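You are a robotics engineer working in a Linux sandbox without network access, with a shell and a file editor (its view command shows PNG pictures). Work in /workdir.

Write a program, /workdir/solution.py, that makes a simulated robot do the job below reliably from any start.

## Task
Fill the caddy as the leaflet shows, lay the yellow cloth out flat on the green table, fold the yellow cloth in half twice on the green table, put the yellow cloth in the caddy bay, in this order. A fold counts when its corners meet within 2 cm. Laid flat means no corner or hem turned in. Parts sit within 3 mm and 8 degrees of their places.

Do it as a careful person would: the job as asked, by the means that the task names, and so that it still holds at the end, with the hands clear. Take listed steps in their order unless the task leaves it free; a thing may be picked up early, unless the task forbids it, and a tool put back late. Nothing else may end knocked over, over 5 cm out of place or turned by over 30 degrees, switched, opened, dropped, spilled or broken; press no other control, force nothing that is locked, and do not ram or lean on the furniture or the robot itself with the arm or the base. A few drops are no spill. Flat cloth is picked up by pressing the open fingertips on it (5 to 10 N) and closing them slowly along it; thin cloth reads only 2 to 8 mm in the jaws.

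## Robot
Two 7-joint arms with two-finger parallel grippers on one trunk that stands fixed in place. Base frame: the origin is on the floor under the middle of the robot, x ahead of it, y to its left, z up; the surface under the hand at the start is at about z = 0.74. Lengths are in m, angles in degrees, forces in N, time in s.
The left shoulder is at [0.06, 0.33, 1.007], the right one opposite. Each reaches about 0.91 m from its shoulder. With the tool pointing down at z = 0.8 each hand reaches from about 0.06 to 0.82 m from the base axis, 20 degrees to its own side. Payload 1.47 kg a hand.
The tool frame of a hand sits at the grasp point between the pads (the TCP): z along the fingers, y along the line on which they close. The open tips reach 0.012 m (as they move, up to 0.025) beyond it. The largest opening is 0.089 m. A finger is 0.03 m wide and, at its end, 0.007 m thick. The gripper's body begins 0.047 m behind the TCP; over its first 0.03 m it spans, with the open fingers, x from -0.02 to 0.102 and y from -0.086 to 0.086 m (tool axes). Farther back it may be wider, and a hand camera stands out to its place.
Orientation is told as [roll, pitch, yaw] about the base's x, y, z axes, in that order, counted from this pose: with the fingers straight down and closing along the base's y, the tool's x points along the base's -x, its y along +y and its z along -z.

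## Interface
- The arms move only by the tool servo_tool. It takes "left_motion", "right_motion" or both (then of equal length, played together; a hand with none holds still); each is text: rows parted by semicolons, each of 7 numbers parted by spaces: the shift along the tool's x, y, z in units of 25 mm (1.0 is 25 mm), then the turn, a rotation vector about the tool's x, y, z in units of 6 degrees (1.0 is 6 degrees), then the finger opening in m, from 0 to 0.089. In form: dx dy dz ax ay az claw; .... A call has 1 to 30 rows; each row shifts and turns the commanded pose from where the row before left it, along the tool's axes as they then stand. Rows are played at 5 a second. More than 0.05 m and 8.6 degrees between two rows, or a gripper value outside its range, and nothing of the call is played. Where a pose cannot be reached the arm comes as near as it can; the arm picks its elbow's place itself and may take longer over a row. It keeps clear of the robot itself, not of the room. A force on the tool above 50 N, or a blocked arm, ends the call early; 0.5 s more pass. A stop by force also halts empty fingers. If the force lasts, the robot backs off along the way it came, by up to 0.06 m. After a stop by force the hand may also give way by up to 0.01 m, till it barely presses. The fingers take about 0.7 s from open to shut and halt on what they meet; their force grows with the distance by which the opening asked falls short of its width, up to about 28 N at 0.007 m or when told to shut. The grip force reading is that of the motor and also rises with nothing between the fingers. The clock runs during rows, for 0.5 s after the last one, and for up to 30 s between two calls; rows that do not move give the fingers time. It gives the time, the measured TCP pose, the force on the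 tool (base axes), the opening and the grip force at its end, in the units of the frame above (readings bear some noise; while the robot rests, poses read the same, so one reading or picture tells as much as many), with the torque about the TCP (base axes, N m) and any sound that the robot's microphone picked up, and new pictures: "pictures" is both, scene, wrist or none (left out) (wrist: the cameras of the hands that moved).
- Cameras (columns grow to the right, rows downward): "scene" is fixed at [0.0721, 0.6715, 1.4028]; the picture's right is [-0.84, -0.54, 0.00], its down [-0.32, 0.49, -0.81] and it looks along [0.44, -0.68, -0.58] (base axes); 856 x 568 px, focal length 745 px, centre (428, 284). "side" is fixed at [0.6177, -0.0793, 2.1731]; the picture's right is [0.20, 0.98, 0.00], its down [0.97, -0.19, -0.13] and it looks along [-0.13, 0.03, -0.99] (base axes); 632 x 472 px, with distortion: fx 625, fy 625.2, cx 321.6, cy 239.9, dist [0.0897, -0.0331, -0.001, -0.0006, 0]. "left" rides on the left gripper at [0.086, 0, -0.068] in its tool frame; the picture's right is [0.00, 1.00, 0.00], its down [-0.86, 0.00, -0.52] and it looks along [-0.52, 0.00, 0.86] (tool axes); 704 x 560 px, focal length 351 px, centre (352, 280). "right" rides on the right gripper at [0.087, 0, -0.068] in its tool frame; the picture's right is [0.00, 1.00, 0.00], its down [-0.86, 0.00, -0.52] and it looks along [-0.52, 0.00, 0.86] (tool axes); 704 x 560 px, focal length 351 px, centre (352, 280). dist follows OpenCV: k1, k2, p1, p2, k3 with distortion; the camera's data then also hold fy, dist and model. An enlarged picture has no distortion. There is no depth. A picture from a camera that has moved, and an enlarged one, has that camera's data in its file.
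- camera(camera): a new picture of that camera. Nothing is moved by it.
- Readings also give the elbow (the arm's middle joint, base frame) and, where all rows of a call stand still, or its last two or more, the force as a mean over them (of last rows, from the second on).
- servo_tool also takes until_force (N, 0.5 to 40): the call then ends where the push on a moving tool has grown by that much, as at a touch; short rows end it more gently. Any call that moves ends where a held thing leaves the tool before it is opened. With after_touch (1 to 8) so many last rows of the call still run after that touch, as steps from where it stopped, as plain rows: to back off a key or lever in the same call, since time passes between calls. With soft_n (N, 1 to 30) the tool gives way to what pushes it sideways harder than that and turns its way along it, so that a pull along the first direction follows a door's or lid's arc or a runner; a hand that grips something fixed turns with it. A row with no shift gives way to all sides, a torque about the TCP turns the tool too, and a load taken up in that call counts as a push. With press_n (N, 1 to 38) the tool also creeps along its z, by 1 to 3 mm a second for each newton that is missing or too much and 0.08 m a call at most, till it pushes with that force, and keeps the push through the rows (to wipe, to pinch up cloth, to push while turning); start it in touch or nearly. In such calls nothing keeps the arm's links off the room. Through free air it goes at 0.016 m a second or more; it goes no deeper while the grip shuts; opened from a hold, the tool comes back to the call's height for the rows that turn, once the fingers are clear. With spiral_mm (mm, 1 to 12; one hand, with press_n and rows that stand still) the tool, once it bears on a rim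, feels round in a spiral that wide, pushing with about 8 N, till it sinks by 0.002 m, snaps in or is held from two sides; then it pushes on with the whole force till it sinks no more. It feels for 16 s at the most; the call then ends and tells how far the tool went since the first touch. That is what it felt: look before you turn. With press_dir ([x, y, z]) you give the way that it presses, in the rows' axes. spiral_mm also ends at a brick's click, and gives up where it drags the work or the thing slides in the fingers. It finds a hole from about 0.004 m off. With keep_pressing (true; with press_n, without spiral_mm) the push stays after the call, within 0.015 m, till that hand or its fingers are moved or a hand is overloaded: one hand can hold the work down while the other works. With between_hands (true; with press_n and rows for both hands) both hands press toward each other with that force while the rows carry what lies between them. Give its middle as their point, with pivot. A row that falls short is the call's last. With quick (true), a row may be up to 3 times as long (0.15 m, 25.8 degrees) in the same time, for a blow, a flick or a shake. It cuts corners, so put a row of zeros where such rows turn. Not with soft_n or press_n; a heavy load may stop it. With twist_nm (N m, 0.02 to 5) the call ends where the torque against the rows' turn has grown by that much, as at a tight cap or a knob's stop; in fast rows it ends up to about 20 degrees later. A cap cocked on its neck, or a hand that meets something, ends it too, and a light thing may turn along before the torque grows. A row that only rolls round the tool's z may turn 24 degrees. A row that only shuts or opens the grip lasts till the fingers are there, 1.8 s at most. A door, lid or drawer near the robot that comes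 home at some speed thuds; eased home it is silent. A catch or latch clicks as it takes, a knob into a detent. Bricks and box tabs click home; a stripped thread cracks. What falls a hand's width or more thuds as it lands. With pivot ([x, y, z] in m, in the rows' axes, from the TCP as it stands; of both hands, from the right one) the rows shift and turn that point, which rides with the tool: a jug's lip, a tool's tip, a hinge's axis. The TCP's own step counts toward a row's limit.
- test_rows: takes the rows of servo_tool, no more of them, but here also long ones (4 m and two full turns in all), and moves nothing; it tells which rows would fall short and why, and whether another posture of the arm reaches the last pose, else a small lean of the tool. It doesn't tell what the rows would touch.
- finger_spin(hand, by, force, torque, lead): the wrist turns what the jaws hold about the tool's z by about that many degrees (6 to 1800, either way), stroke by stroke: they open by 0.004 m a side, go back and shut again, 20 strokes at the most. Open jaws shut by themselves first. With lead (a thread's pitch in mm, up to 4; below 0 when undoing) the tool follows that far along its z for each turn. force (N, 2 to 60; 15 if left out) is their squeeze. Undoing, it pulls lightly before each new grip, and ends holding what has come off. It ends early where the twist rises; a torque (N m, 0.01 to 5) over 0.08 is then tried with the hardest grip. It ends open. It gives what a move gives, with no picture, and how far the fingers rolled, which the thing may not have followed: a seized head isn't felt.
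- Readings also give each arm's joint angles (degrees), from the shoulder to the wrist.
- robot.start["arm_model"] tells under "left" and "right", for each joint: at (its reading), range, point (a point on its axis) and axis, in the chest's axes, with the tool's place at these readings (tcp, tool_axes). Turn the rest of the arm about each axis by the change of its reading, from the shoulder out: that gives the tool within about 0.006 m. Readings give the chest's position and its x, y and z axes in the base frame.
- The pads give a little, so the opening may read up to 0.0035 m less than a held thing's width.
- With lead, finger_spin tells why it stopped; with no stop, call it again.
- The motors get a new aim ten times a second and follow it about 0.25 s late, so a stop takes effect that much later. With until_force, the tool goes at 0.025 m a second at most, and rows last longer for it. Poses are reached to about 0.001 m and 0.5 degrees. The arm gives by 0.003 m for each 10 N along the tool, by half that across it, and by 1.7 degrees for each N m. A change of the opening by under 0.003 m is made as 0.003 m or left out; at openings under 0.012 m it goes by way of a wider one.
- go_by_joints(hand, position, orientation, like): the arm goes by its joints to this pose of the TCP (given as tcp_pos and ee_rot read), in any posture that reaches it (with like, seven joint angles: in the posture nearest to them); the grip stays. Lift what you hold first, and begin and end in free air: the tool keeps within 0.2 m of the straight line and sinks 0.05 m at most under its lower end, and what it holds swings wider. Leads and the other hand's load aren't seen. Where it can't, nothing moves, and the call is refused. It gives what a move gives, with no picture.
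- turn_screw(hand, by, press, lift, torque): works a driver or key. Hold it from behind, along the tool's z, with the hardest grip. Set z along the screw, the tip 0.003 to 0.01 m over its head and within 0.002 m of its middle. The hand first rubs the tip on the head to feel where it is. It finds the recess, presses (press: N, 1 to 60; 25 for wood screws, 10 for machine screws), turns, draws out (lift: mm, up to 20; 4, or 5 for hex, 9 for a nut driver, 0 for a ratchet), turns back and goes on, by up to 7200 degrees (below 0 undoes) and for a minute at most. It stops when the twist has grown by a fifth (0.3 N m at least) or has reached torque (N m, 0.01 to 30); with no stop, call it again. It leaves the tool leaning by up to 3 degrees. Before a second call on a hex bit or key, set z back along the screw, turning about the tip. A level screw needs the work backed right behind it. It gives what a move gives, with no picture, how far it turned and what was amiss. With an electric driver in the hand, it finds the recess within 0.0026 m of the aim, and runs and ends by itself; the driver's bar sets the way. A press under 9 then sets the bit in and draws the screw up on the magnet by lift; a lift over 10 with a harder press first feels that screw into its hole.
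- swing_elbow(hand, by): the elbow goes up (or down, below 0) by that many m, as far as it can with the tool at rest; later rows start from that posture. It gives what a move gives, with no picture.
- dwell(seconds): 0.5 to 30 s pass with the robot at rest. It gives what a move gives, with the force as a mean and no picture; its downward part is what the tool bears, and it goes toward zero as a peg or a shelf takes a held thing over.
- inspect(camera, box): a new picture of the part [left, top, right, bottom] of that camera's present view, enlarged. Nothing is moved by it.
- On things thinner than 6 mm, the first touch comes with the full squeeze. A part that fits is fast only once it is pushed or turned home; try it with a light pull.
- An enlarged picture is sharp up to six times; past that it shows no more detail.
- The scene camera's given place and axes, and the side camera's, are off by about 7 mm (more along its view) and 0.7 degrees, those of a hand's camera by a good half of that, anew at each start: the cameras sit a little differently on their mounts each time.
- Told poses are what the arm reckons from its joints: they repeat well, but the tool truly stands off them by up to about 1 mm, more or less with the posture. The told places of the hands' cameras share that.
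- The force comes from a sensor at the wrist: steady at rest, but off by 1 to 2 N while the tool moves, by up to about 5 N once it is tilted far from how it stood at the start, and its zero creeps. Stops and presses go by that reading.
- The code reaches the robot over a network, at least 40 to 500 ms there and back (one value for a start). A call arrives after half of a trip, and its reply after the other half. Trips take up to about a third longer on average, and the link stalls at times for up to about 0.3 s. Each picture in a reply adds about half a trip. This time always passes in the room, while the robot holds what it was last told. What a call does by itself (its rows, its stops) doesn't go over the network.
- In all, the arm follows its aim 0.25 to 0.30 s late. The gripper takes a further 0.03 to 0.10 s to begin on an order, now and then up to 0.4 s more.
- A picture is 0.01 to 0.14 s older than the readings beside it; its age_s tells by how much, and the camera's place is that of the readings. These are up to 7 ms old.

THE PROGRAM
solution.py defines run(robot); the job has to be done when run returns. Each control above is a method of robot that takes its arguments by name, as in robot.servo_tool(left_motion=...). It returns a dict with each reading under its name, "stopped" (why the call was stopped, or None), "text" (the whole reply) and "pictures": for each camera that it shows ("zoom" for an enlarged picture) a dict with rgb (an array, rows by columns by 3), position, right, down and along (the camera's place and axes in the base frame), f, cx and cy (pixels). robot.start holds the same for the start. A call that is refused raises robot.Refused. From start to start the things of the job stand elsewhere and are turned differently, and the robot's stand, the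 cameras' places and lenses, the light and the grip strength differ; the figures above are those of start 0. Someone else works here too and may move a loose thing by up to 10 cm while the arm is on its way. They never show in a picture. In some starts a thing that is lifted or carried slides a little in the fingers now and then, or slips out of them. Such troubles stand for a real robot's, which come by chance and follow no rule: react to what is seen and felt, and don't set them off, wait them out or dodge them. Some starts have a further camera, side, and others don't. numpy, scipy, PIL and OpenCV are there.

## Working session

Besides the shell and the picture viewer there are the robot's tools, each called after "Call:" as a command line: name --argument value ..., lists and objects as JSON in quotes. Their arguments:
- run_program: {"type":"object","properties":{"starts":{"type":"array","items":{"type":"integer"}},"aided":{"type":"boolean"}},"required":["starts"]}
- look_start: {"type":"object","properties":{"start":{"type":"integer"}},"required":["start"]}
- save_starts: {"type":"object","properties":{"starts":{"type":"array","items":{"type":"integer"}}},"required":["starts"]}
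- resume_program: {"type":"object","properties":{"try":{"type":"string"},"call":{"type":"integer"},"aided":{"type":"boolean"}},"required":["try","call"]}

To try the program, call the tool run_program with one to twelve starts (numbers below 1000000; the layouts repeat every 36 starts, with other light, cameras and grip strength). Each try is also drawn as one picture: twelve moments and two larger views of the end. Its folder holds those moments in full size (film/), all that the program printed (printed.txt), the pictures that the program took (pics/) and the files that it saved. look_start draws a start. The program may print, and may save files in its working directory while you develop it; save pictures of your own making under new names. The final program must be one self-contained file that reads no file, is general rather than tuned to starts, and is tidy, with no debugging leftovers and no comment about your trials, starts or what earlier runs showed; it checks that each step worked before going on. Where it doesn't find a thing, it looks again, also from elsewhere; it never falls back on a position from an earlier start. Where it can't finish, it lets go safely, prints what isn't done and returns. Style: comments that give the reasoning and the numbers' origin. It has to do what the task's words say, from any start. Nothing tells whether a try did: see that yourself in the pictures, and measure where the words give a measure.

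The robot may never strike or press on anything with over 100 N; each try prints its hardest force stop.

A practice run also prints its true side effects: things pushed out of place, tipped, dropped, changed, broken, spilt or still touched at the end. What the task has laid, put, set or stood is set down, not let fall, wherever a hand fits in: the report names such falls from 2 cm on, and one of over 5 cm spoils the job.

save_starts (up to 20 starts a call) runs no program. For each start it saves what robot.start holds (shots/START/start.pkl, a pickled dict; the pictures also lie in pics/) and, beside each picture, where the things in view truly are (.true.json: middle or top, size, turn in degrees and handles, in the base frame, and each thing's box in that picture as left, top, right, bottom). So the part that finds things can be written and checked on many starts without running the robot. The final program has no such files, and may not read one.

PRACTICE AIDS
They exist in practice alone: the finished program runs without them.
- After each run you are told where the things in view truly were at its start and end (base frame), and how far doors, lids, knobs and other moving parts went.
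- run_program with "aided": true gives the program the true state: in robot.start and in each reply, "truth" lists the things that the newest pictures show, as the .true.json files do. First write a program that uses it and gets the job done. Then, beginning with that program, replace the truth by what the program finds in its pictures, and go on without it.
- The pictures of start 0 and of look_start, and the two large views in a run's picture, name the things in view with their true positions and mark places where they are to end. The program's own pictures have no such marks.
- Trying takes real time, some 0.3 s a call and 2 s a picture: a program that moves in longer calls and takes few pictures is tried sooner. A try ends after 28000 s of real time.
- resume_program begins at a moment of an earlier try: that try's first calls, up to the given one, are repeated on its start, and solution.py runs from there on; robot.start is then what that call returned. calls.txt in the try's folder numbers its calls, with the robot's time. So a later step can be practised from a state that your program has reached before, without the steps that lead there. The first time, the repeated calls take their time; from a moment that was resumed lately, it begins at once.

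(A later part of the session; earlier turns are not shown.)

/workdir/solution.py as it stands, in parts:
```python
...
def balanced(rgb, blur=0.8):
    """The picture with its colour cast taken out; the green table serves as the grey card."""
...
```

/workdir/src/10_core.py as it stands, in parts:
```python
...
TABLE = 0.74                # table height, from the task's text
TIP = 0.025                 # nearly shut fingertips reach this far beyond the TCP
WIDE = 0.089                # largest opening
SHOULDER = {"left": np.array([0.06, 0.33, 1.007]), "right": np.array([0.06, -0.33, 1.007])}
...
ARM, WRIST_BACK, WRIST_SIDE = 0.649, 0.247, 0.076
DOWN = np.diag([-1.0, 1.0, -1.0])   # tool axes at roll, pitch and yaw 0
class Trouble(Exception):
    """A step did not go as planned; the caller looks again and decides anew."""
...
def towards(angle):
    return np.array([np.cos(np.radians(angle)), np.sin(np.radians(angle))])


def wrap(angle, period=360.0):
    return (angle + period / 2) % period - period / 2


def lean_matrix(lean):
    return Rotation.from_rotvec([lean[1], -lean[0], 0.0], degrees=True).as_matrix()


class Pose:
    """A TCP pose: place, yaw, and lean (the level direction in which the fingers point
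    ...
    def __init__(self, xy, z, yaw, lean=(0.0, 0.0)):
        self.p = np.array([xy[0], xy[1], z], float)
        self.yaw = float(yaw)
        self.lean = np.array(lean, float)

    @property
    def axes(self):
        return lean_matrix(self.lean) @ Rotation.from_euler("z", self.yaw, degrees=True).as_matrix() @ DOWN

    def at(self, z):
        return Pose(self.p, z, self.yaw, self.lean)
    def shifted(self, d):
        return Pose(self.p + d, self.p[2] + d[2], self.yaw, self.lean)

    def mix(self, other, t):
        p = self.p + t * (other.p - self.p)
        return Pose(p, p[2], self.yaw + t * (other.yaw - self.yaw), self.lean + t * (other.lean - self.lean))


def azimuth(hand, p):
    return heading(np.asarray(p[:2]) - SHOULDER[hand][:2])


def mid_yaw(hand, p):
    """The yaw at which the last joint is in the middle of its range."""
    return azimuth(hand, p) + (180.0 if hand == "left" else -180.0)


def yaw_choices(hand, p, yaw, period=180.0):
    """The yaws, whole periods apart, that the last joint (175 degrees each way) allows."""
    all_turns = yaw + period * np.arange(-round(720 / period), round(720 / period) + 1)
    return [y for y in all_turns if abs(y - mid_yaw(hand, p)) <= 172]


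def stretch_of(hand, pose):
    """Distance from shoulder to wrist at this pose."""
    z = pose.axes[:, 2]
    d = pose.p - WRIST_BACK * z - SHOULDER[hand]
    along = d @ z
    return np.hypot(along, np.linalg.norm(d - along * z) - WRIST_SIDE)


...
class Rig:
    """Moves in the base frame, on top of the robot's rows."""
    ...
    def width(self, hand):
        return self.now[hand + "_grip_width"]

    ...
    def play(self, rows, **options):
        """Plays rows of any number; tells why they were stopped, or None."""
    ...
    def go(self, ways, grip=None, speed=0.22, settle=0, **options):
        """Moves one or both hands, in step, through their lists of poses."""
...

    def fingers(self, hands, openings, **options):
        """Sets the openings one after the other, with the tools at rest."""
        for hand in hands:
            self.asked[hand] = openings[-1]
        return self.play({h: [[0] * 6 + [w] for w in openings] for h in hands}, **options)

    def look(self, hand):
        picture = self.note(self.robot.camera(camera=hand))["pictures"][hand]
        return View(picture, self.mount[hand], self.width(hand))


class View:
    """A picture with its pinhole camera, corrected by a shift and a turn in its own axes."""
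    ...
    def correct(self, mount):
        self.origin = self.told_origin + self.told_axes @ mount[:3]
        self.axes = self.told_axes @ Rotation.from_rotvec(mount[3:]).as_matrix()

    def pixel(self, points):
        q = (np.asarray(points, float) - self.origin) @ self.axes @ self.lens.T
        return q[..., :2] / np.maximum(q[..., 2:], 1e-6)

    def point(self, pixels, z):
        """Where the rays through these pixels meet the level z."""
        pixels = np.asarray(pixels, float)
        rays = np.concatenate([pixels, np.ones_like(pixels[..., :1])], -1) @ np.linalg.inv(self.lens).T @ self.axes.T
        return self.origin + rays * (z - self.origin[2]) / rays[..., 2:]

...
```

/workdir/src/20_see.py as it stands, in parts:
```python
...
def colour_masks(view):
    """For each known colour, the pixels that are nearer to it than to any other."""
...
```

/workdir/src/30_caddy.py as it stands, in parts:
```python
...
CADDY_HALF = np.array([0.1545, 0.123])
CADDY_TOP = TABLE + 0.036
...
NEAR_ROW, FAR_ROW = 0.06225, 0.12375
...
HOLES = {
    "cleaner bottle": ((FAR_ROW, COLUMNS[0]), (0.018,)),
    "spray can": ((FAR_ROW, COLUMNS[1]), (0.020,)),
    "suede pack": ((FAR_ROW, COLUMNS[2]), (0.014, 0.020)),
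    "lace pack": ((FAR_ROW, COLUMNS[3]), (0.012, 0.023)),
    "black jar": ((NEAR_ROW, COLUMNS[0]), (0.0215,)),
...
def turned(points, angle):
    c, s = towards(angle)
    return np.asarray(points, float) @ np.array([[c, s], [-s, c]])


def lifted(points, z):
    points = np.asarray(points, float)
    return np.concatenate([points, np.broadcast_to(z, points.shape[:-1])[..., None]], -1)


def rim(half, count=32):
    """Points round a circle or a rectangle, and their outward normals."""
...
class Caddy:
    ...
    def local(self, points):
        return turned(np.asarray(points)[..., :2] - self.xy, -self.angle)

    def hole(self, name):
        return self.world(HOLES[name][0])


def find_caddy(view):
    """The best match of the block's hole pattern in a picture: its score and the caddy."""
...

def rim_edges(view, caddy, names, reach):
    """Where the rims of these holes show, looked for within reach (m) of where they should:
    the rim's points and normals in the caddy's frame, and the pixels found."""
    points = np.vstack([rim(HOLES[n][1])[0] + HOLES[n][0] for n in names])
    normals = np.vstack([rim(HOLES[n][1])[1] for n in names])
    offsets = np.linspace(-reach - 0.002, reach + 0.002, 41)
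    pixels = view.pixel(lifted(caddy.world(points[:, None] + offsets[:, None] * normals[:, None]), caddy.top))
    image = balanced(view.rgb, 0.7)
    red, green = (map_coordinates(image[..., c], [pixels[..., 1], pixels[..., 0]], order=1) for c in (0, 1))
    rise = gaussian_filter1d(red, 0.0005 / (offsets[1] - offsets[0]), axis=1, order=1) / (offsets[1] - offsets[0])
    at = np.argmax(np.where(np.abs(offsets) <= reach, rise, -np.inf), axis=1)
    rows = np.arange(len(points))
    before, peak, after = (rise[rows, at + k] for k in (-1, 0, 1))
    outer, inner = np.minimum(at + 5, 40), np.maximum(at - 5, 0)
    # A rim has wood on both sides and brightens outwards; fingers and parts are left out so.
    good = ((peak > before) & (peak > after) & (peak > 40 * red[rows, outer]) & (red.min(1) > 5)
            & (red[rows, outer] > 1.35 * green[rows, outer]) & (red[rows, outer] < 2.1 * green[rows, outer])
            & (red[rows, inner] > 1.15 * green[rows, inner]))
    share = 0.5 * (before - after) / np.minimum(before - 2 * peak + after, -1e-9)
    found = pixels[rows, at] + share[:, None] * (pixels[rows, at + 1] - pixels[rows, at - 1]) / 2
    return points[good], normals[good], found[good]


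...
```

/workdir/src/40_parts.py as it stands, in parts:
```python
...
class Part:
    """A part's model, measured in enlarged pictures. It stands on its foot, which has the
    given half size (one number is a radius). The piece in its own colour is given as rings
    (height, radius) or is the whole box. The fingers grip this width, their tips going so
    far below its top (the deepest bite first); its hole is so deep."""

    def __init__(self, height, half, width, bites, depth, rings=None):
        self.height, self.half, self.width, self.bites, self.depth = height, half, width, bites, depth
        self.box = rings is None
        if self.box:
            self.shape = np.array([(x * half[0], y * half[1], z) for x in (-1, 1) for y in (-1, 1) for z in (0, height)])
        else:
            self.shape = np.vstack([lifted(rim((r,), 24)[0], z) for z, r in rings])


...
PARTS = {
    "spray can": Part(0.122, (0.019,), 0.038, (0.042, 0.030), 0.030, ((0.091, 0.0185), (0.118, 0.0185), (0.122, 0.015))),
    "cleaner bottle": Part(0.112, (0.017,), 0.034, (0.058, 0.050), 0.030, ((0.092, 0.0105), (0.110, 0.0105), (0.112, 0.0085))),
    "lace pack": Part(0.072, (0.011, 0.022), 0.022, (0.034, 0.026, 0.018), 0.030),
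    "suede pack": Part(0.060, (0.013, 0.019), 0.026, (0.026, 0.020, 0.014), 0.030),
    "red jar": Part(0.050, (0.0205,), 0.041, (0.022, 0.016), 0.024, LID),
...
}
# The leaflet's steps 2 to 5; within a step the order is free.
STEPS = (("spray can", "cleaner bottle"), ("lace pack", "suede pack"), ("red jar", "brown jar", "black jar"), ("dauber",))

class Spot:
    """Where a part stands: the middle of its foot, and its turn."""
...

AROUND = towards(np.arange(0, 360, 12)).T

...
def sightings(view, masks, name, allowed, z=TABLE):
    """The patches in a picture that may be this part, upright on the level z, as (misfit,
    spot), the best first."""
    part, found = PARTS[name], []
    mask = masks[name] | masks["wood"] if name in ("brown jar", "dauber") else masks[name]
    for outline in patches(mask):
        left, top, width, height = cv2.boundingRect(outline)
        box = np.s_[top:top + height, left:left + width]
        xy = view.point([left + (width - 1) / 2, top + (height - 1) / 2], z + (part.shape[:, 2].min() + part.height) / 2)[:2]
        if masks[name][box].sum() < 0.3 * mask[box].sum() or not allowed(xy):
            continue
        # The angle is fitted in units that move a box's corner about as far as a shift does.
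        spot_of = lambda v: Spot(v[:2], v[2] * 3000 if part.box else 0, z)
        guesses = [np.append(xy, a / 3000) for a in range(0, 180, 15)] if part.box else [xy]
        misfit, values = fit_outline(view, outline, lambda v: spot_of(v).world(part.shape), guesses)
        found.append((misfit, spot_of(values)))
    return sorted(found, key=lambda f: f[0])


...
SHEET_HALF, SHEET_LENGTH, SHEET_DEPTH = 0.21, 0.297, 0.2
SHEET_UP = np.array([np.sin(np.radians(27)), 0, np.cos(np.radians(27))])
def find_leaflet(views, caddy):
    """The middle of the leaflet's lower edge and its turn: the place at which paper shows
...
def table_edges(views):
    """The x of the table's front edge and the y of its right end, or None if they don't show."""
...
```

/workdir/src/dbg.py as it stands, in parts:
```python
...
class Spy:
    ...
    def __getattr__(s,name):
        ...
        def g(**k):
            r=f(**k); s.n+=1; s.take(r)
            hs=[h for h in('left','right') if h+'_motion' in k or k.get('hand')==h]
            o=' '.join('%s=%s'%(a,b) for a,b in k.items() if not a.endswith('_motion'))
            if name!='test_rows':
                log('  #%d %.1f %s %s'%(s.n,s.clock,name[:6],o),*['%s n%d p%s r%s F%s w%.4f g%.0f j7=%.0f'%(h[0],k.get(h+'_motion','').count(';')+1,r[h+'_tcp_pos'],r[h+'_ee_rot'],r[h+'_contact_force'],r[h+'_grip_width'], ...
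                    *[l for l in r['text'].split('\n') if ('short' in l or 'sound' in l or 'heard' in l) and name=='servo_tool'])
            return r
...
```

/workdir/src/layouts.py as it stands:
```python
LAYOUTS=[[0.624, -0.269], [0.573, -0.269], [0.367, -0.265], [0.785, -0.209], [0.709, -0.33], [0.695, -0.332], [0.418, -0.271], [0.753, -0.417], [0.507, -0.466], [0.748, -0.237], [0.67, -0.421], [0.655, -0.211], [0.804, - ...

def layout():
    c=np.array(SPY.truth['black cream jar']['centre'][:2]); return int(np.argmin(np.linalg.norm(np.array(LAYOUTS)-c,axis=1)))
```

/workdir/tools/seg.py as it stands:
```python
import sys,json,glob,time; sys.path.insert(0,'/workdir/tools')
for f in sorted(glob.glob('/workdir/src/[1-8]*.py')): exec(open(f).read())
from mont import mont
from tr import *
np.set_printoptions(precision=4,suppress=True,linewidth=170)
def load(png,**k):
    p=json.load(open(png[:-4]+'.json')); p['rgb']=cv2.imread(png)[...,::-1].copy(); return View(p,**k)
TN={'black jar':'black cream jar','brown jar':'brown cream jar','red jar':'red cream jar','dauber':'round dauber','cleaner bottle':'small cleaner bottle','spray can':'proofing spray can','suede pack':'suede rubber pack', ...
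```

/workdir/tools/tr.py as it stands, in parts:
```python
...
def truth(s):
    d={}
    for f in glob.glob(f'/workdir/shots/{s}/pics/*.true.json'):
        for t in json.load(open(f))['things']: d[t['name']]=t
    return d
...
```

```bash
cd /workdir && python3 - <<'EOF'
s=open('src/30_caddy.py').read()
s=s[:s.index('def rim_edges')]+'''def caddy_edges(view, image, caddy, names, reach):
    """Where the caddy's outline and the rims of these holes show, looked for within reach (m)
    of where they should: their points and normals in the caddy's frame, the pixels found, and
    which of them are rims."""
    outline, facing = rim(CADDY_HALF, 96)
    # The top's edge stands against the table only on the sides that face away from the camera.
    away = ((outline - caddy.local(view.origin)) * facing).sum(1) > 0
    points = np.vstack([outline[away]] + [rim(HOLES[n][1])[0] + HOLES[n][0] for n in names])
    normals = np.vstack([facing[away]] + [rim(HOLES[n][1])[1] for n in names])
    rows = np.arange(len(points))
    is_rim = rows >= away.sum()
    offsets, step = np.linspace(-reach - 0.002, reach + 0.002, 41, retstep=True)
    pixels = view.pixel(lifted(caddy.world(points[:, None] + offsets[:, None] * normals[:, None]), caddy.top))
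    red, green = (map_coordinates(image[..., c], [pixels[..., 1], pixels[..., 0]], order=1) for c in (0, 1))
    # Going outwards, a rim brightens from the hole's shade, and the outline turns from red to green.
    rise = gaussian_filter1d(np.where(is_rim[:, None], red, green - red), 0.0005 / step, axis=1, order=1) / step
    at = np.argmax(np.where(np.abs(offsets) <= reach, rise, -np.inf), axis=1)
    before, peak, after = (rise[rows, at + k] for k in (-1, 0, 1))
    warmth, aside = red / (green + 1), int(0.0018 / step)
    inner, outer = warmth[rows, at - aside], warmth[rows, at + aside]
    # Fingers and parts in the way are left out by the colours on both sides.
    good = ((peak > before) & (peak > after) & (red.min(1) > 5)
            & np.where(is_rim, (peak > 40 * red[rows, at]) & (outer > 1.35) & (outer < 2.1) & (inner > 1.15),
                       (inner > 1.25) & (outer < 1.06) & (outer > 0.85)))
    share = 0.5 * (before - after) / np.minimum(before - 2 * peak + after, -1e-9)
    found = pixels[rows, at] + share[:, None] * (pixels[rows, at + 1] - pixels[rows, at - 1]) / 2
    return points[good], normals[good], found[good], is_rim[good]


def fit_caddy(views, caddy, names, mount=None, caddy_fixed=False, reaches=(0.006, 0.003, 0.0015)):
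    """Fits the caddy's place to the edges seen and, given a first guess of it, the camera's
    mount too. Gives the caddy, the mount, and how many edge points agree in the direction
    that is held least well."""
    images = [balanced(view.rgb, 0.7) for view in views]
    x = np.concatenate([caddy.xy, [np.radians(caddy.angle), caddy.top], np.zeros(6) if mount is None else mount])
    first = np.concatenate([x[:4], np.zeros(6)])
    # How far each unknown may be off: the task's text gives about 4 mm and 0.4 degrees for a mount.
    spread = np.array([1, 1, 1, 0.001, 0.003, 0.003, 0.003, 0.005, 0.005, 0.005])
    free = np.array([not caddy_fixed] * 4 + [mount is not None] * 6)

    def apply(values):
        x[free] = values
        for view in views if mount is not None else ():
            view.correct(x[4:])
        return Caddy(x[:2], np.degrees(x[2]), x[3])

    def misses(values):
        guess = apply(values)
        found = np.vstack([view.point(e[2], guess.top) for view, e in zip(views, edges)])
        miss = ((guess.local(found) - points) * normals).sum(1)
        # Blur moves every rim the same little way along its normal, which tells nothing of the place.
        return miss - is_rim * (np.median(miss[is_rim]) if is_rim.sum() > 20 else 0)

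    for reach in reaches:
        caddy = apply(x[free])
        edges = [caddy_edges(view, image, caddy, names, reach) for view, image in zip(views, images)]
        points, normals, _, is_rim = (np.concatenate(e) for e in zip(*edges))
        if len(points) < 12:
            return caddy, x[4:], 0
        fit = least_squares(lambda v: np.concatenate([misses(v) / 0.0004, ((x - first) / spread)[free]]),
                            x[free], loss="soft_l1", x_scale=0.001, max_nfev=20)
        agreeing = normals[np.abs(misses(fit.x)) < 0.0007]
    return apply(fit.x), x[4:].copy(), np.linalg.eigvalsh(agreeing.T @ agreeing)[0]
'''
open('src/30_caddy.py','w').write(s)
s=open('src/40_parts.py').read()
s=s.replace('''    mask = masks[name] | masks["wood"] if name in ("brown jar", "dauber") else masks[name]
''','''    mask = np.any([masks[n] for n in (name, *SHADES.get(name, ()))], 0)
''').replace('''AROUND = towards''','''# In light or shade, some of a part's pixels come nearer to these colours than to its own.
SHADES = {"brown jar": ("wood",), "dauber": ("wood",), "suede pack": ("wood", "dauber")}
AROUND = towards''')
open('src/40_parts.py','w').write(s)
s=open('src/10_core.py').read()
s=s.replace('''    def fingers(self''','''    def is_at(self, hand, pose, within=0.003):
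        now = self.pose(hand)
        return (np.linalg.norm(now.p - pose.p) < within
                and np.hypot(now.yaw - pose.yaw, np.linalg.norm(now.lean - pose.lean)) < 2.5)

    def fingers(self''')
s=s.replace('''        self.lean = np.array(lean, float)

    @property
    def axes(self):
        return lean_matrix(self.lean) @ Rotation.from_euler("z", self.yaw, degrees=True).as_matrix() @ DOWN
''','''        self.lean = np.array(lean, float)
        c, s = towards(yaw)
        self.axes = lean_matrix(self.lean) @ np.array([[c, -s, 0], [s, c, 0], [0, 0, 1]]) @ DOWN

    def world(self, points):
        return self.p + np.asarray(points) @ self.axes.T
''').replace('''    return Rotation.from_rotvec([lean[1], -lean[0], 0.0], degrees=True).as_matrix()''','''    return cv2.Rodrigues(np.radians([lean[1], -lean[0], 0.0]))[0]''')
open('src/10_core.py','w').write(s)
EOF
cat > src/50_bench.py <<'EOF'


# ---------------------------------------------------------------- what stands where, and ways round it

CAMERA = np.array([0.086, 0.0, -0.068])     # a hand camera's place in the tool frame


def tip_reach(opening):
    """The fingers swing on links: the tips lie 0.012 m beyond the TCP when wide open."""
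    return TIP - 0.013 * (max(opening - 0.012, 0) / 0.077) ** 2


def hand_points(opening):
    """Points on the hand's outside, in the tool frame, measured in enlarged pictures of it."""
    fingers = [(x, side * (opening / 2 + out), tip_reach(opening) - back) for side in (-1, 1) for x in (-0.015, 0, 0.015)
               for out, back in ((0, 0), (0.007, 0), (0.014, 0.008), (0.014, 0.025), (0.017, 0.044), (0.033, 0.054), (0.047, 0.068))]
    body = [(x, y, z) for x, z in ((-0.02, -0.045), (0.03, -0.045), (-0.033, -0.1), (0.036, -0.1))
            for y in np.linspace(-0.052, 0.052, 7)]
    fittings = [(x, y, z) for y in (-0.02, 0, 0.02) for x, z in
                ((-0.058, -0.08), (-0.04, -0.08), (0.055, -0.085), (0.072, -0.06), (0.09, -0.047), (0.11, -0.06), (0.11, -0.09))]
    return np.vstack([fingers, body, fittings] + [lifted(rim((0.06,), 8)[0], z) for z in (-0.17, -0.26)])


def in_reach(hand, pose, spare=0.012):
    return stretch_of(hand, pose) <= ARM - spare and abs(pose.yaw - mid_yaw(hand, pose.p)) <= 170


def between(a, b):
    """Poses from a to b about 0.04 m or 16 degrees apart. The lean turns along with the yaw,
    so that a part gripped aslant stays upright."""
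    count = max(1, int(np.ceil(max(np.linalg.norm(b.p - a.p) / 0.042, abs(b.yaw - a.yaw) / 15.5,
                                   np.linalg.norm(turned(b.lean, -b.yaw) - turned(a.lean, -a.yaw)) / 15.5))))
    poses = []
    for t in np.arange(1, count + 1) / count:
        mixed = a.mix(b, t)
        lean = (1 - t) * turned(a.lean, mixed.yaw - a.yaw) + t * turned(b.lean, mixed.yaw - b.yaw)
        poses.append(Pose(mixed.p, mixed.p[2], mixed.yaw, lean))
    return poses


class Bench:
    """What has been seen on the table, and the moves that keep clear of it."""

    def __init__(self, rig):
        self.rig = rig
        self.caddy = self.leaflet = self.front = self.right_end = None
        self.spots = {}         # parts that stand on the table
        self.stowed = set()     # parts that sit in the caddy

    def seat(self, name):
        return Spot(self.caddy.hole(name), self.caddy.angle, self.caddy.top - PARTS[name].depth)

    def gaps(self, points, without=None):
        """How far each point is from the things that stand on the table and from the wall
        (a little less than that near their edges)."""
        def solid(spot, half, top):
            d = np.abs(turned(points[:, :2] - spot.xy, -spot.angle))
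            return np.maximum(np.hypot(*d.T) - half[0] if len(half) == 1 else (d - half).max(1), points[:, 2] - top)

        spots = {**self.spots, **{name: self.seat(name) for name in self.stowed}}
        gaps = [solid(s, PARTS[n].half, s.z + PARTS[n].height) for n, s in spots.items() if n != without]
        # The caddy's top is known to a millimetre, so the fingertips may come nearer to it.
        gaps.append(solid(self.caddy, CADDY_HALF, self.caddy.top - 0.008))
        gaps += [solid(Spot(shoulder), (0.075,), 1.1) for shoulder in SHOULDER.values()]
        if self.leaflet:
            back, side = turned(points[:, :2] - self.leaflet.xy, -self.leaflet.angle).T
            up = points[:, 2] - TABLE
            gaps.append(np.max([up * SHEET_UP[0] - back * SHEET_UP[2], np.abs(side) - SHEET_HALF, -back,
                                up - SHEET_LENGTH * SHEET_UP[2], back - SHEET_DEPTH], 0) - 0.005)
        if self.right_end:
            gaps.append(points[:, 1] - (self.right_end - 0.03))     # the wall stands 0.05 m past the table's end
        return np.min(gaps, 0)

    def clearance(self, poses, points, without=None):
        return self.gaps(np.vstack([pose.world(points) for pose in poses]), without).min()

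    def way(self, hand, goal, points, without=None):
        """Up, across at the lowest level that clears everything, and down to the goal; straight
        if that works, else by way of the free space near the shoulder."""
        start, best = self.rig.pose(hand), (-np.inf, None)

        def raised(pose, level):
            return pose.at(pose.p[2] + max(0, level - pose.world(points)[:, 2].min()))

        middle = start.mix(goal, 0.5)
        hub = SHOULDER[hand][:2] + 0.42 * towards(azimuth(hand, middle.p))
        for stops in ([], [Pose(hub, middle.p[2], p.yaw, p.lean) for p in (start, goal)]):
            for level in np.arange(TABLE + 0.05, TABLE + 0.3, 0.02):
                corners = [raised(pose, level) for pose in (start, *stops, goal)]
                poses = corners[:1] + [pose for a, b in zip(corners, corners[1:]) for pose in between(a, b)]
                if not all(stretch_of(hand, pose) <= ARM - 0.004 for pose in poses[1:]):
                    break
                gap = self.clearance(poses[1:], points, without)
                if gap > best[0]:
                    best = (gap, poses + [goal])
                if gap >= 0.018:
                    return best[1]
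        return best[1] if best[0] > 0.006 else None

    def travel(self, hand, goal, opening=None, load=None, without=None):
        """Takes the hand, with the points of its load, to the goal."""
        rig = self.rig
        points = hand_points(rig.width(hand) if opening is None else max(opening, rig.width(hand)))
        poses = self.way(hand, goal, points if load is None else np.vstack([points, load]), without)
        if poses is None:
            raise Trouble("no free way")
        # The fingers change their opening only once they are clear of what they stood beside.
        if np.linalg.norm(poses[0].p - rig.pose(hand).p) > 0.002 and rig.go({hand: poses[0]}):
            raise Trouble(rig.now["stopped"])
        poses = poses[1:] if np.linalg.norm(poses[-1].p - poses[-2].p) > 0.001 else poses[1:-1]
        if rig.go({hand: poses}, grip=opening):
            raise Trouble(rig.now["stopped"])
        if not rig.is_at(hand, goal, 0.012):
            raise Trouble("the hand fell short")

    def viewpoint(self, hand, target, distance, yaw, row=170):
        """The least leaning pose, near this yaw, that shows the target in this row of the
        picture (the fingers hide the rows past 330), or None."""
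        slant = np.radians(31.2) + np.arctan((row - 280) / 351)     # the camera looks in by 31.2 degrees
        spot = CAMERA + distance * np.array([-np.sin(slant), 0, np.cos(slant)])
        for turn in (0, 25, -25, 50, -50, 90, -90):
            for angle in range(0, 51, 5):
                pose = Pose((0, 0), 0, yaw + turn, angle * towards(azimuth(hand, target)))
                pose = pose.shifted(target - pose.world(spot))
                if in_reach(hand, pose, 0.02) and self.clearance([pose], hand_points(WIDE)) > 0.02:
                    return pose
        return None

    def look_at(self, hand, target, distance, yaw, row=170):
        pose = self.viewpoint(hand, np.asarray(target, float), distance, yaw, row)
        if pose is None:
            raise Trouble("no place to look from")
        self.travel(hand, pose, WIDE)
        return self.rig.look(hand)
EOF
cat > src/60_fill.py <<'EOF'


# ---------------------------------------------------------------- getting to know the table

def empty_holes(bench):
    return [name for name in HOLES if name not in bench.stowed]


def block_middle(bench):
    return lifted(bench.caddy.world(((NEAR_ROW + FAR_ROW) / 2 - 0.01, 0)), CADDY_TOP)


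def search_caddy(bench):
    """Finds the caddy roughly: in what the cameras show now, else from above with the right hand."""
    rig = bench.rig
    for y in (None, -0.15, -0.4, 0.05):
        if y is not None:
            rig.go({"right": [rig.pose("right").at(1.08), Pose((0.36, y), 1.1, azimuth("right", (0.36, y)) - 60)]})
        views = [View(rig.robot.camera(camera="scene")["pictures"]["scene"]), rig.look("left"), rig.look("right")]
        # True matches score 0.6 to 0.97 and false ones up to 0.65.
        score, caddy = max((find_caddy(view) for view in views), key=lambda match: match[0])
        if score > 0.72:
            bench.caddy = caddy
            return views
    raise Trouble("the caddy was not found")


def calibrate(bench, hand, yaws):
    """The hand cameras sit some millimetres off, and the holes leave one millimetre of play.
    Views of the caddy from several sides tell the camera's error and the caddy's place apart."""
    views = []
    for yaw, distance in zip(yaws, (0.30, 0.24, 0.27)):
        views.append(bench.look_at(hand, block_middle(bench), distance, yaw))
        if hand == "right" and len(views) == 1:
            score, caddy = find_caddy(views[0])
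            bench.caddy = caddy if score > 0.72 else bench.caddy
    caddy, mount, support = fit_caddy(views, bench.caddy, empty_holes(bench), bench.rig.mount[hand],
                                      caddy_fixed=hand == "left", reaches=(0.009, 0.006, 0.003, 0.0015))
    log('CAL',hand,caddy.xy,caddy.angle,caddy.top,mount,support)
    if support < 40:
        raise Trouble("the caddy's edges were not seen well")
    bench.caddy, bench.rig.mount[hand] = caddy, mount
    return views


def note_parts(bench, view, wanted=None):
    """Takes the places of the parts that this picture shows well; gives their names."""
    masks, seen = colour_masks(view), set()

    def on_table(xy):
        leaflet = turned(xy - bench.leaflet.xy, -bench.leaflet.angle) if bench.leaflet else (-1, 0)
        return (np.any(np.abs(bench.caddy.local(xy)) > CADDY_HALF) and bench.front < xy[0] < bench.front + 0.68
                and xy[1] > bench.right_end and (leaflet[0] < 0 or abs(leaflet[1]) > SHEET_HALF))

    for name in set(PARTS) - bench.stowed:
        found = sightings(view, masks, name, on_table)
        log('   see',name,*['%.1f:%s'%(m*1000,err(name,p)) for m,p in found[:2]]) if name==wanted or wanted is None else 0
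        # A whole upright part fits to within a millimetre; a half hidden one does not.
        if found and found[0][0] < (0.0015 if PARTS[name].box else 0.001):
            bench.spots[name] = found[0][1]
            seen.add(name)
    return seen


def survey_parts(bench, names):
    """Looks over the table right of the caddy, from one place after another, till these parts are seen."""
    missing = set(names)
    middle = (bench.right_end + bench.caddy.xy[1] - CADDY_HALF[1]) / 2
    for ahead, aside, distance in ((0.3, 0, 0.38), (0.14, 0, 0.34), (0.42, -0.05, 0.3), (0.3, 0.12, 0.3), (0.15, -0.1, 0.3),
                                   (0.25, 0.3, 0.36), (0.15, 0.5, 0.36)):
        target = (bench.front + ahead, middle + aside, TABLE)
        yaw = np.clip(bench.rig.pose("right").yaw, *(mid_yaw("right", target) + np.array([-150, 150])))
        try:
            missing -= note_parts(bench, bench.look_at("right", target, distance, yaw))
        except Trouble:
            continue
        if not missing:
            break
    for name in missing:
        bench.spots.pop(name, None)
    return missing


def get_bearings(bench):
    rig = bench.rig
    views = search_caddy(bench)[1:]
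    bench.leaflet = find_leaflet(views, bench.caddy)
    # The left hand makes room over the caddy first.
    aside = Pose(bench.caddy.xy + (-0.1, 0.42), 1.08, 90)
    if rig.pose("left").p[1] < aside.p[1]:
        rig.go({"left": aside})
    turns = mid_yaw("right", block_middle(bench)) + np.array([120, 30, -60]) * np.sign(rig.pose("right").yaw - mid_yaw("right", rig.pose("right").p))
    views = calibrate(bench, "right", turns)
    bench.leaflet = find_leaflet(views, bench.caddy) or bench.leaflet
    for ahead in (-0.1, 0.0, -0.16):
        target = (*bench.caddy.world((ahead, -0.3)), TABLE)
        views.append(bench.look_at("right", target, 0.36, rig.pose("right").yaw))
        edges = table_edges(views[-2:])
        if edges:
            bench.front, bench.right_end = edges
            log('EDGES',np.array(edges)-bench.caddy.xy,bench.leaflet and (bench.leaflet.xy,bench.leaflet.angle))
            return note_parts(bench, views[-1])
    raise Trouble("the table's edges were not seen")


# ---------------------------------------------------------------- filling the caddy

class Grasp:
    """How a part is held: the yaws at which it is taken and put in, the bite, and the slant
    of the tool about the line of the jaws, which lengthens the reach and keeps the pads upright."""

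    def __init__(self, part, bite, slant):
        self.part, self.bite, self.slant = part, bite, slant
        self.take_yaw = self.put_yaw = None
        self.opening = part.width + 0.012

    def pose(self, spot, yaw):
        pose = Pose((0, 0), 0, yaw, -self.slant * towards(yaw))
        # The part's axis passes 12 mm behind the tips; the pad's lowest corner makes the bite.
        cos, sin = towards(abs(self.slant))
        height = spot.z + self.part.height - self.bite + 0.012 * cos + 0.015 * sin
        return pose.shifted(lifted(spot.xy, height) - pose.world((0, 0, tip_reach(self.part.width) - 0.012)))


def plan_grasp(bench, name, shunned):
    """The grasp with the most room, both on the table and in the caddy."""
    part, best = PARTS[name], (-np.inf, None)

    def best_yaw(grasp, spot, near, avoid):
        choices = yaw_choices("right", spot.xy, spot.angle + 90, 180 if part.box else 10)
        scored = [(-np.inf, None)]
        for yaw in choices:
            pose = grasp.pose(spot, yaw)
            # The part is lifted over its neighbours, so the pose 0.1 m higher has to be in reach too.
            if all(in_reach("right", p) for p in (pose, pose.shifted((0, 0, 0.11)))) and all(abs(yaw - y) > 25 for y in avoid):
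                gap = min(bench.clearance([pose], hand_points(grasp.opening), name), 0.011)
                limit = max(0, abs(yaw - mid_yaw("right", spot.xy)) - 150)
                # In metres of room: 100 degrees of turning cost 1 mm, as do 5 near the joint's end.
                scored.append((gap - 1e-5 * abs(yaw - near) - 2e-4 * limit - 0.01 * (gap < 0.002), yaw))
        return max(scored, key=lambda s: s[0])

    for slant in (0, 10, -10, 20, -20, 30, -30, 40, -40):
        for rank, bite in enumerate(part.bites):
            cost = 1e-4 * abs(slant) + 0.002 * rank
            if 0.022 - cost < best[0]:
                continue
            grasp = Grasp(part, bite, slant)
            taking, grasp.take_yaw = best_yaw(grasp, bench.spots[name], bench.rig.pose("right").yaw, shunned)
            if grasp.take_yaw is not None:
                putting, grasp.put_yaw = best_yaw(grasp, bench.seat(name), grasp.take_yaw, ())
                if taking + putting - cost > best[0]:
                    best = (taking + putting - cost, grasp)
    return best


def pick_part(bench, name, shunned):
    """Grips the part and lifts it a little; gives the grasp and the part's points in the tool frame."""
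    rig, part = bench.rig, PARTS[name]
    _, grasp = plan_grasp(bench, name, shunned)
    if grasp is None:
        raise Trouble("the part is out of reach")
    log('PLAN',name,_,grasp.bite,grasp.slant,grasp.take_yaw,grasp.put_yaw)
    view=bench.look_at('right',lifted(bench.spots[name].xy,TABLE+part.height),0.17,grasp.take_yaw,110); note_parts(bench,view,name)
    spot = bench.spots[name]
    bench.travel("right", grasp.pose(spot, grasp.take_yaw).shifted((0, 0, grasp.bite + 0.04)), WIDE)
    # A last look from just above it, since things may be moved while the arm is on its way.
    if name not in note_parts(bench, rig.look("right"), name):
        del bench.spots[name]
        raise Trouble("the part is not where it was")
    if np.linalg.norm(bench.spots[name].xy - spot.xy) > 0.008:
        raise Trouble("the part has been moved")
    if part.box:
        grasp.take_yaw += wrap(bench.spots[name].angle - spot.angle, 180)
    spot = bench.spots[name]
    pose = grasp.pose(spot, grasp.take_yaw)
    rig.go({"right": pose.shifted((0, 0, grasp.bite + 0.008))}, grip=grasp.opening, speed=0.08)
    if rig.go({"right": [pose.shifted((0, 0, grasp.bite + 0.004)), pose]}, speed=0.025, until_force=5) or not rig.is_at("right", pose):
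        shunned.append(grasp.take_yaw)
        raise Trouble("the fingers did not get down beside the part")
    rig.fingers(["right"], [0.0])
    if abs(rig.width("right") - part.width + 0.001) > 0.005:
        raise Trouble("the grip has the wrong width")
    pose = rig.pose("right")
    body = np.vstack([lifted(rim(part.half, 12)[0], z) for z in (0, part.height / 2)])
    del bench.spots[name]
    return grasp, (spot.world(body) - pose.p) @ pose.axes


def check_caddy(bench, view):
    """Refits the caddy's place to a picture; False if it does not show where it was."""
    caddy, _, support = fit_caddy([view], bench.caddy, empty_holes(bench), reaches=(0.004, 0.002))
    log('CADDY',caddy.xy,caddy.angle,caddy.top,support)
    return caddy, support


def put_part(bench, name, grasp, load):
    """Lowers the held part into its hole and lets go."""
    rig, part = bench.rig, PARTS[name]
    seated = grasp.pose(bench.seat(name), grasp.put_yaw)
    bench.travel("right", seated.shifted((0, 0, part.depth + 0.02)), load=load)
    check_caddy(bench, rig.look("right")); log('INHAND',inhand(name,grasp,bench))
    seated = seated.shifted(OFFSET(name))
    rig.go({"right": seated.shifted((0, 0, part.depth + 0.012))}, speed=0.05)
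    rig.go({"right": [seated.shifted((0, 0, part.depth + 0.008)), seated.shifted((0, 0, -0.002))]}, speed=0.02, until_force=4)
    short = rig.pose("right").p[2] - seated.p[2]
    log('PUT',name,OFFSET(name),'short',short,rig.now['right_torque'],inhand(name,grasp,bench))
    if short > part.depth - 0.006:
        down = rig.pose("right").axes.T @ (0, 0, -1)
        rig.play({"right": [[0] * 7] * 3}, press_n=8, spiral_mm=5, press_dir=[float(v) for v in down])
        short = rig.pose("right").p[2] - seated.p[2]
        log('SPIRAL',name,'short',short,rig.pose('right').p-seated.p,inhand(name,grasp,bench),rig.now['text'][:300])
    rig.fingers(["right"], [part.width + 0.008] * 2)
    bench.stowed.add(name)
    rig.go({"right": rig.pose("right").shifted((0, 0, grasp.bite + 0.04))}, speed=0.12)
    rig.look('right'); log('DONE',name,SPY.truth[TN[name]])


def fill_caddy(bench):
    for step in STEPS:
        for name in step:
            shunned = []
            for attempt in range(4):
                try:
                    if name not in bench.spots and survey_parts(bench, [name]):
                        raise Trouble("not found")
                    put_part(bench, name, *pick_part(bench, name, shunned))
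                    break
                except Trouble as trouble:
                    log('TROUBLE',name,str(trouble)); print(name,trouble)
                    bench.rig.fingers(["right"], [PARTS[name].width + 0.012] * 2)
                    bench.rig.go({"right": bench.rig.pose("right").shifted((0, 0, 0.05))})
EOF
cat >> src/dbg.py <<'EOF'
TN={'black jar':'black cream jar','brown jar':'brown cream jar','red jar':'red cream jar','dauber':'round dauber','cleaner bottle':'small cleaner bottle','spray can':'proofing spray can','suede pack':'suede rubber pack','lace pack':'lace pack'}
def err(name,p):
    t=SPY.truth.get(TN[name])
    if not t: return '%.4f,%.4f'%tuple(p.xy)
    return '(%.1f,%.1f%s)'%(*(1000*(p.xy-t['centre'][:2])),',%.1f'%wrap(p.angle+90-t['yaw'],180) if PARTS[name].box else '')
def inhand(name,grasp,bench):
    t=SPY.truth.get(TN[name])
    if not t: return ''
    ps=bench.rig.pose('right'); s=Spot(t['centre'],0,t['centre'][2]-PARTS[name].height/2)
    return 'off%s tilt%s yaw%s'%(np.round(1000*(ps.p-grasp.pose(s,ps.yaw).p),1),t.get('tilt'),t['yaw'])
EOF
sed -i "s/g%.0f j7=%.0f'%(/g%.0f j7=%.0f e%s'%(/; s/r\[h+'_joint angles'\]\[6\]) for/r[h+'_joint angles'][6],np.round(r[h+'_elbow'],2)) for/" src/dbg.py
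cat > exp3.py <<'EOF'

def OFFSET(name):
    k=(list(PARTS).index(name)+VAR)%4; a=towards(77*VAR+45*list(PARTS).index(name))
    return np.append(a*(0,0,0.0015,0.003)[k],0)
def run(robot):
    global SPY,VAR
    SPY=robot=Spy(robot); rig=Rig(robot); VAR=layout(); bench=Bench(rig)
    try:
        get_bearings(bench); log('TRUE caddy',SPY.truth['wooden caddy'])
        print(survey_parts(bench,set(PARTS)-set(bench.spots)) if len(bench.spots)<8 else '')
        fill_caddy(bench)
    except Trouble as t: print('TROUBLE',t)
EOF
cat > tools/build.sh <<'EOF'
#!/bin/bash
cd /workdir; cat src/[1-8]*.py src/dbg.py src/layouts.py $1 > solution.py; python3 -c "import ast;ast.parse(open('solution.py').read())"
EOF
chmod +x tools/build.sh; tools/build.sh exp3.py
cat > /tmp/c.py <<'EOF'
exec(open('/workdir/tools/seg.py').read())
def log(*a): pass
class R:
    def __init__(s,st): s.start=st
for s in range(36):
    T=truth(s); C=np.array(T['wooden caddy']['centre'][:2]); b=Bench(Rig(R(start(s)))); b.caddy=Caddy(C,0); b.front=C[0]-0.208; b.right_end=C[1]-0.508
    b.leaflet=find_leaflet([load(f'shots/{s}/pics/000_{c}.png') for c in('right','scene')],b.caddy)
    for n in PARTS: t=T[TN[n]]; b.spots[n]=Spot(t['centre'],t['yaw']-90)
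    o=[];t0=time.time()
    for n in sum(STEPS,()):
        sc,g=plan_grasp(b,n,[])
        if g is None: o.append(n+' NONE')
        else:
            c1=b.clearance([g.pose(b.spots[n],g.take_yaw)],hand_points(g.opening),n); c2=b.clearance([g.pose(b.seat(n),g.put_yaw)],hand_points(g.opening),n)
            if min(c1,c2)<0.006 or abs(g.slant)>10 or g.bite!=PARTS[n].bites[0]: o.append('%s(%d,%d c%.0f/%.0f)'%(n[:3],g.slant,g.bite*1000,c1*1000,c2*1000))
        del b.spots[n]; b.stowed.add(n)
    print(s,'%.1fs'%(time.time()-t0),*o)
EOF
python3 /tmp/c.py
```

```text
0 0.9s bro(20,22 c20/7)
1 1.0s bro(20,22 c68/7)
2 1.0s bro(20,22 c21/7)
3 1.0s cle(20,58 c15/4) bro(20,22 c56/7) bla(20,22 c17/5)
4 0.8s bro(20,22 c40/7)
5 1.0s cle(-40,58 c17/8) bro(20,22 c38/7)
6 0.9s bro(20,22 c50/7)
7 1.0s cle(-40,58 c24/8) bro(20,22 c14/7)
8 1.0s bla(20,22 c58/9)
9 1.0s cle(-40,58 c29/8) bro(20,22 c17/7)
10 0.9s bla(20,22 c42/9)
11 1.0s bro(20,22 c52/7)
12 0.8s bla(-20,22 c20/9)
13 1.0s bro(20,22 c65/7)
14 0.9s bro(20,22 c26/7)
15 0.9s bro(20,22 c16/7)
16 0.9s bro(20,22 c42/7)
17 0.9s bro(20,22 c20/7)
18 1.1s red(20,22 c11/11) bla(20,22 c32/9)
19 0.9s bro(20,22 c52/7)
20 0.9s bro(20,22 c63/7)
21 1.0s bro(20,22 c59/7)
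22 0.9s spr(-30,42 c53/59) lac(20,34 c28/17) bla(20,22 c14/9)
23 0.9s cle(20,58 c56/4) bro(20,22 c88/7) bla(30,16 c13/7)
24 1.0s cle(20,58 c33/4) bro(20,22 c68/7) bla(-20,22 c14/5)
25 0.9s bro(20,22 c60/7)
26 1.0s bro(20,22 c28/7)
27 0.9s bro(20,22 c75/7)
28 0.9s bro(20,22 c17/7)
29 0.9s bro(20,22 c28/7) bla(40,22 c17/8)
30 0.9s bro(20,22 c22/7)
31 1.1s spr(-20,42 c56/60) cle(40,58 c60/5) lac(40,34 c5/17) sue(-40,20 c8/12) bla(30,22 c32/5)
32 1.0s spr(-30,42 c19/59) cle(-40,58 c24/5) lac(30,34 c35/17) sue(-40,20 c14/12) bro(20,22 c26/7) bla(30,16 c47/7)
33 1.1s bro(20,22 c51/7) dau(20,30 c11/13)
34 1.2s spr(-20,42 c32/60) cle(-40,58 c23/5) sue(20,26 c21/13) bro(20,22 c60/7) bla(-20,22 c48/5)
35 0.9s bro(20,22 c49/7)
```

```bash
cd /workdir && python3 - <<'EOF'
s=open('src/40_parts.py').read()
s=s.replace('''# The leaflet's steps 2 to 5; within a step the order is free.
STEPS = (("spray can", "cleaner bottle"), ("lace pack", "suede pack"), ("red jar", "brown jar", "black jar"), ("dauber",))''','''# The leaflet's steps 2 to 5. Within a step the order is free; the hole farthest from the
# right shoulder comes first, so that the hand need not lean over a filled one.
STEPS = (("cleaner bottle", "spray can"), ("suede pack", "lace pack"), ("black jar", "brown jar", "red jar"), ("dauber",))''')
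open('src/40_parts.py','w').write(s)
s=open('src/60_fill.py').read()
s=s.replace("def best_yaw(grasp, spot, near, avoid):","def best_yaw(grasp, spot, near, avoid, enough):").replace("name), 0.011)","name), enough)")
s=s.replace("if 0.022 - cost < best[0]","if 0.015 - cost < best[0]").replace(".yaw, shunned)",".yaw, shunned, 0.01)").replace("grasp.take_yaw, ())","grasp.take_yaw, (), 0.005)")
open('src/60_fill.py','w').write(s)
EOF
python3 /tmp/c.py
```

```text
0 0.3s bro(10,22 c16/5)
1 0.4s spr(0,42 c54/5) bro(10,22 c69/5) red(10,22 c12/6)
2 0.4s bro(10,22 c18/5)
3 0.4s cle(-20,58 c22/33) spr(-10,42 c36/6) bro(10,22 c42/5)
4 0.3s bro(10,22 c45/5)
5 0.4s cle(-20,58 c27/33) spr(-10,42 c25/5) bro(10,22 c72/5)
6 0.3s bro(10,22 c57/5)
7 0.4s cle(-20,58 c24/33) spr(-10,42 c23/5) bro(10,22 c21/5)
8 0.3s bla(0,22 c34/5)
9 0.4s cle(-20,58 c23/33) spr(-10,42 c62/5) bro(10,22 c50/5)
10 0.4s bla(0,22 c33/5)
11 0.4s bro(10,22 c55/5)
12 0.4s bla(20,22 c10/14)
13 0.4s spr(-10,42 c25/6) bro(10,22 c68/5)
14 0.3s spr(-10,42 c54/6) bro(10,22 c83/5)
15 0.3s bro(10,22 c15/5)
16 0.3s spr(0,42 c66/5) bro(10,22 c75/5)
17 0.3s bro(10,22 c28/5)
18 0.5s bla(0,22 c24/5)
19 0.3s spr(0,42 c50/5) bro(10,22 c39/5)
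20 0.3s bro(10,22 c73/5)
21 0.3s bro(10,22 c52/5)
22 0.3s spr(-30,42 c53/9) lac(20,34 c33/17) bla(0,22 c14/5) bro(0,22 c21/5) red(0,22 c36/5)
23 0.4s cle(-20,58 c45/33) spr(-10,42 c18/6) bla(30,22 c13/14) bro(10,22 c38/5)
24 0.4s cle(-20,58 c28/33) spr(-10,42 c56/6) bro(10,22 c30/5)
25 0.3s bro(10,22 c28/5)
26 0.3s spr(-10,42 c32/6) bro(10,22 c28/5)
27 0.3s spr(0,42 c40/5) bro(10,22 c96/5)
28 0.3s bro(10,22 c15/5)
29 0.5s bla(40,22 c17/13) bro(10,22 c27/5)
30 0.3s bro(10,22 c31/5)
31 0.5s cle(-30,58 c10/33) spr(-20,42 c61/19) sue(-40,20 c8/19) lac(40,34 c5/17) red(0,22 c119/6)
32 0.6s cle(30,58 c41/33) spr(-30,42 c34/5) sue(-40,26 c14/13) lac(30,34 c35/17) bla(-20,22 c31/14) bro(10,22 c21/5) red(10,22 c94/6)
33 0.4s spr(-10,42 c54/6) bro(10,22 c52/5) dau(20,30 c11/9)
34 0.5s cle(-20,58 c27/33) spr(-20,42 c32/5) sue(20,26 c21/13) bro(10,22 c49/5) red(-10,22 c21/5)
35 0.3s bro(10,22 c62/5)
```

```bash
cd /workdir && tools/build.sh exp3.py
```

```text
(no output)
```

Call:
run_program --starts '[1,31]' --aided true

```text
start 1: the program ran to its end; ended at 16 s after 11 calls; force stops 0; side effects: none; picture: runs/009_start1/film.png
truly, at the start (base frame, m): black cream jar middle [0.573, -0.269, 0.765], turned -172.0 degrees; brown cream jar middle [0.263, -0.174, 0.765], turned 69.0 degrees; red cream jar middle [0.678, -0.154, 0.765], turned 44.0 degrees; round dauber middle [0.604, -0.112, 0.775], turned 142.0 degrees; small cleaner bottle middle [0.417, -0.19, 0.796], turned -79.0 degrees; proofing spray can middle [0.48, -0.108, 0.801], turned 58.0 degrees; suede rubber pack middle [0.312, -0.285, 0.77], turned -115.0 degrees; lace pack middle [0.336, -0.128, 0.776], turned -49.0 degrees; yellow cloth middle [0.51, 0.366, 0.76],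 its own corners [[0.557, 0.44, 0.741], [0.567, 0.345, 0.741], [0.588, 0.327, 0.741], [0.411, 0.407, 0.741]], 21% lying open; green table top [0.57, 0.23, 0.74], turned -90.0 degrees; caddy bay top [0.373, 0.09, 0.746], turned -90.0 degrees; wooden caddy middle [0.43, 0.09, 0.758], turned -90.0 degrees; leaflet middle [0.763, 0.126, 0.873], turned -92.0 degrees
truly, at the end (base frame, m): black cream jar middle [0.573, -0.269, 0.765], turned -172.0 degrees; brown cream jar middle [0.263, -0.174, 0.765], turned 69.0 degrees; red cream jar middle [0.678, -0.154, 0.765], turned 44.0 degrees; round dauber middle [0.604, -0.112, 0.775], turned 142.0 degrees; small cleaner bottle middle [0.417, -0.19, 0.796], turned -79.0 degrees; proofing spray can middle [0.48, -0.108, 0.801], turned 58.0 degrees; suede rubber pack middle [0.312, -0.285, 0.77], turned -115.0 degrees; lace pack middle [0.336, -0.128, 0.776], turned -49.0 degrees; yellow cloth middle [0.51, 0.366, 0.76], its own corners [[0.557, 0.44, 0.741], [0.567, 0.345, 0.741], [0.588, 0.327, 0.741], [0.411, 0.407, 0.741]], 21% lying open; green table top [0.57, 0.23, 0.74], turned -90.0 degrees; caddy bay top [0.373, 0.09, 0.746], turned -90.0 degrees; wooden caddy middle [0.43, 0.09, 0.758], turned -90.0 degrees
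TROUBLE stopped in row 8 (right hand): the arm was blocked (forearm on something outside); the commanded pose is now the measured one

start 31: the program ran to its end; ended at 309 s after 224 calls; force stops 0; side effects: none; picture: runs/009_start31/film.png
truly, at the start (base frame, m): black cream jar middle [0.489, -0.364, 0.765], turned 157.0 degrees; brown cream jar middle [0.685, -0.467, 0.765], turned 156.0 degrees; red cream jar middle [0.732, -0.383, 0.765], turned 140.0 degrees; round dauber middle [0.459, -0.245, 0.775], turned -96.0 degrees; small cleaner bottle middle [0.721, -0.265, 0.796], turned -28.0 degrees; proofing spray can middle [0.621, -0.278, 0.801], turned 85.0 degrees; suede rubber pack middle [0.476, -0.304, 0.77], turned 164.0 degrees; lace pack middle [0.911, -0.292, 0.776], turned 176.0 degrees; yellow cloth middle [0.697, 0.337, 0.76], its own corners [[0.737, 0.412, 0.742], [0.731, 0.325, 0.741], [0.757, 0.302, 0.745], [0.569, 0.365, 0.741]], 20% lying open; green table top [0.77, 0.08, 0.74], turned -90.0 degrees; caddy bay top [0.572, -0.06, 0.746], turned -90.0 degrees; wooden caddy middle [0.63, -0.06, 0.758], turned -90.0 degrees
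truly, at the end (base frame, m): black cream jar middle [0.489, -0.364, 0.765], turned 157.0 degrees; brown cream jar middle [0.685, -0.467, 0.765], turned 156.0 degrees; red cream jar middle [0.732, -0.383, 0.765], turned 140.0 degrees; round dauber middle [0.608, -0.244, 0.755], turned -176.0 degrees; small cleaner bottle middle [0.754, 0.03, 0.806], turned -99.0 degrees; proofing spray can middle [0.821, -0.02, 0.759], turned 172.0 degrees; suede rubber pack middle [0.699, -0.138, 0.806], turned -118.0 degrees; lace pack middle [0.911, -0.292, 0.776], turned 176.0 degrees; yellow cloth middle [0.697, 0.337, 0.76], its own corners [[0.737, 0.412, 0.742], [0.731, 0.325, 0.741], [0.757, 0.302, 0.745], [0.569, 0.365, 0.741]], 20% lying open; green table top [0.77, 0.08, 0.74], turned -90.0 degrees; caddy bay top [0.573, -0.061, 0.746], turned -90.0 degrees; wooden caddy middle [0.63, -0.061, 0.758], turned -90.0 degrees; leaflet middle [0.938, -0.015, 0.873], turned -98.0 degrees
set()
suede pack the hand fell short
suede pack not found
suede pack not found
suede pack not found
lace pack the hand fell short
lace pack the hand fell short
lace pack the hand fell short
lace pack the hand fell short
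black jar the part is not where it was
black jar the part is not where it was
black jar the part is not where it was
black jar the part is not where it was
brown jar the hand fell short
brown jar the hand fell short
brown jar the hand fell short
brown jar the hand fell short
red jar the hand fell short
red jar the hand fell short
red jar the hand fell short
red jar the hand fell short
dauber the hand fell short
dauber not found
dauber not found
dauber not found
```

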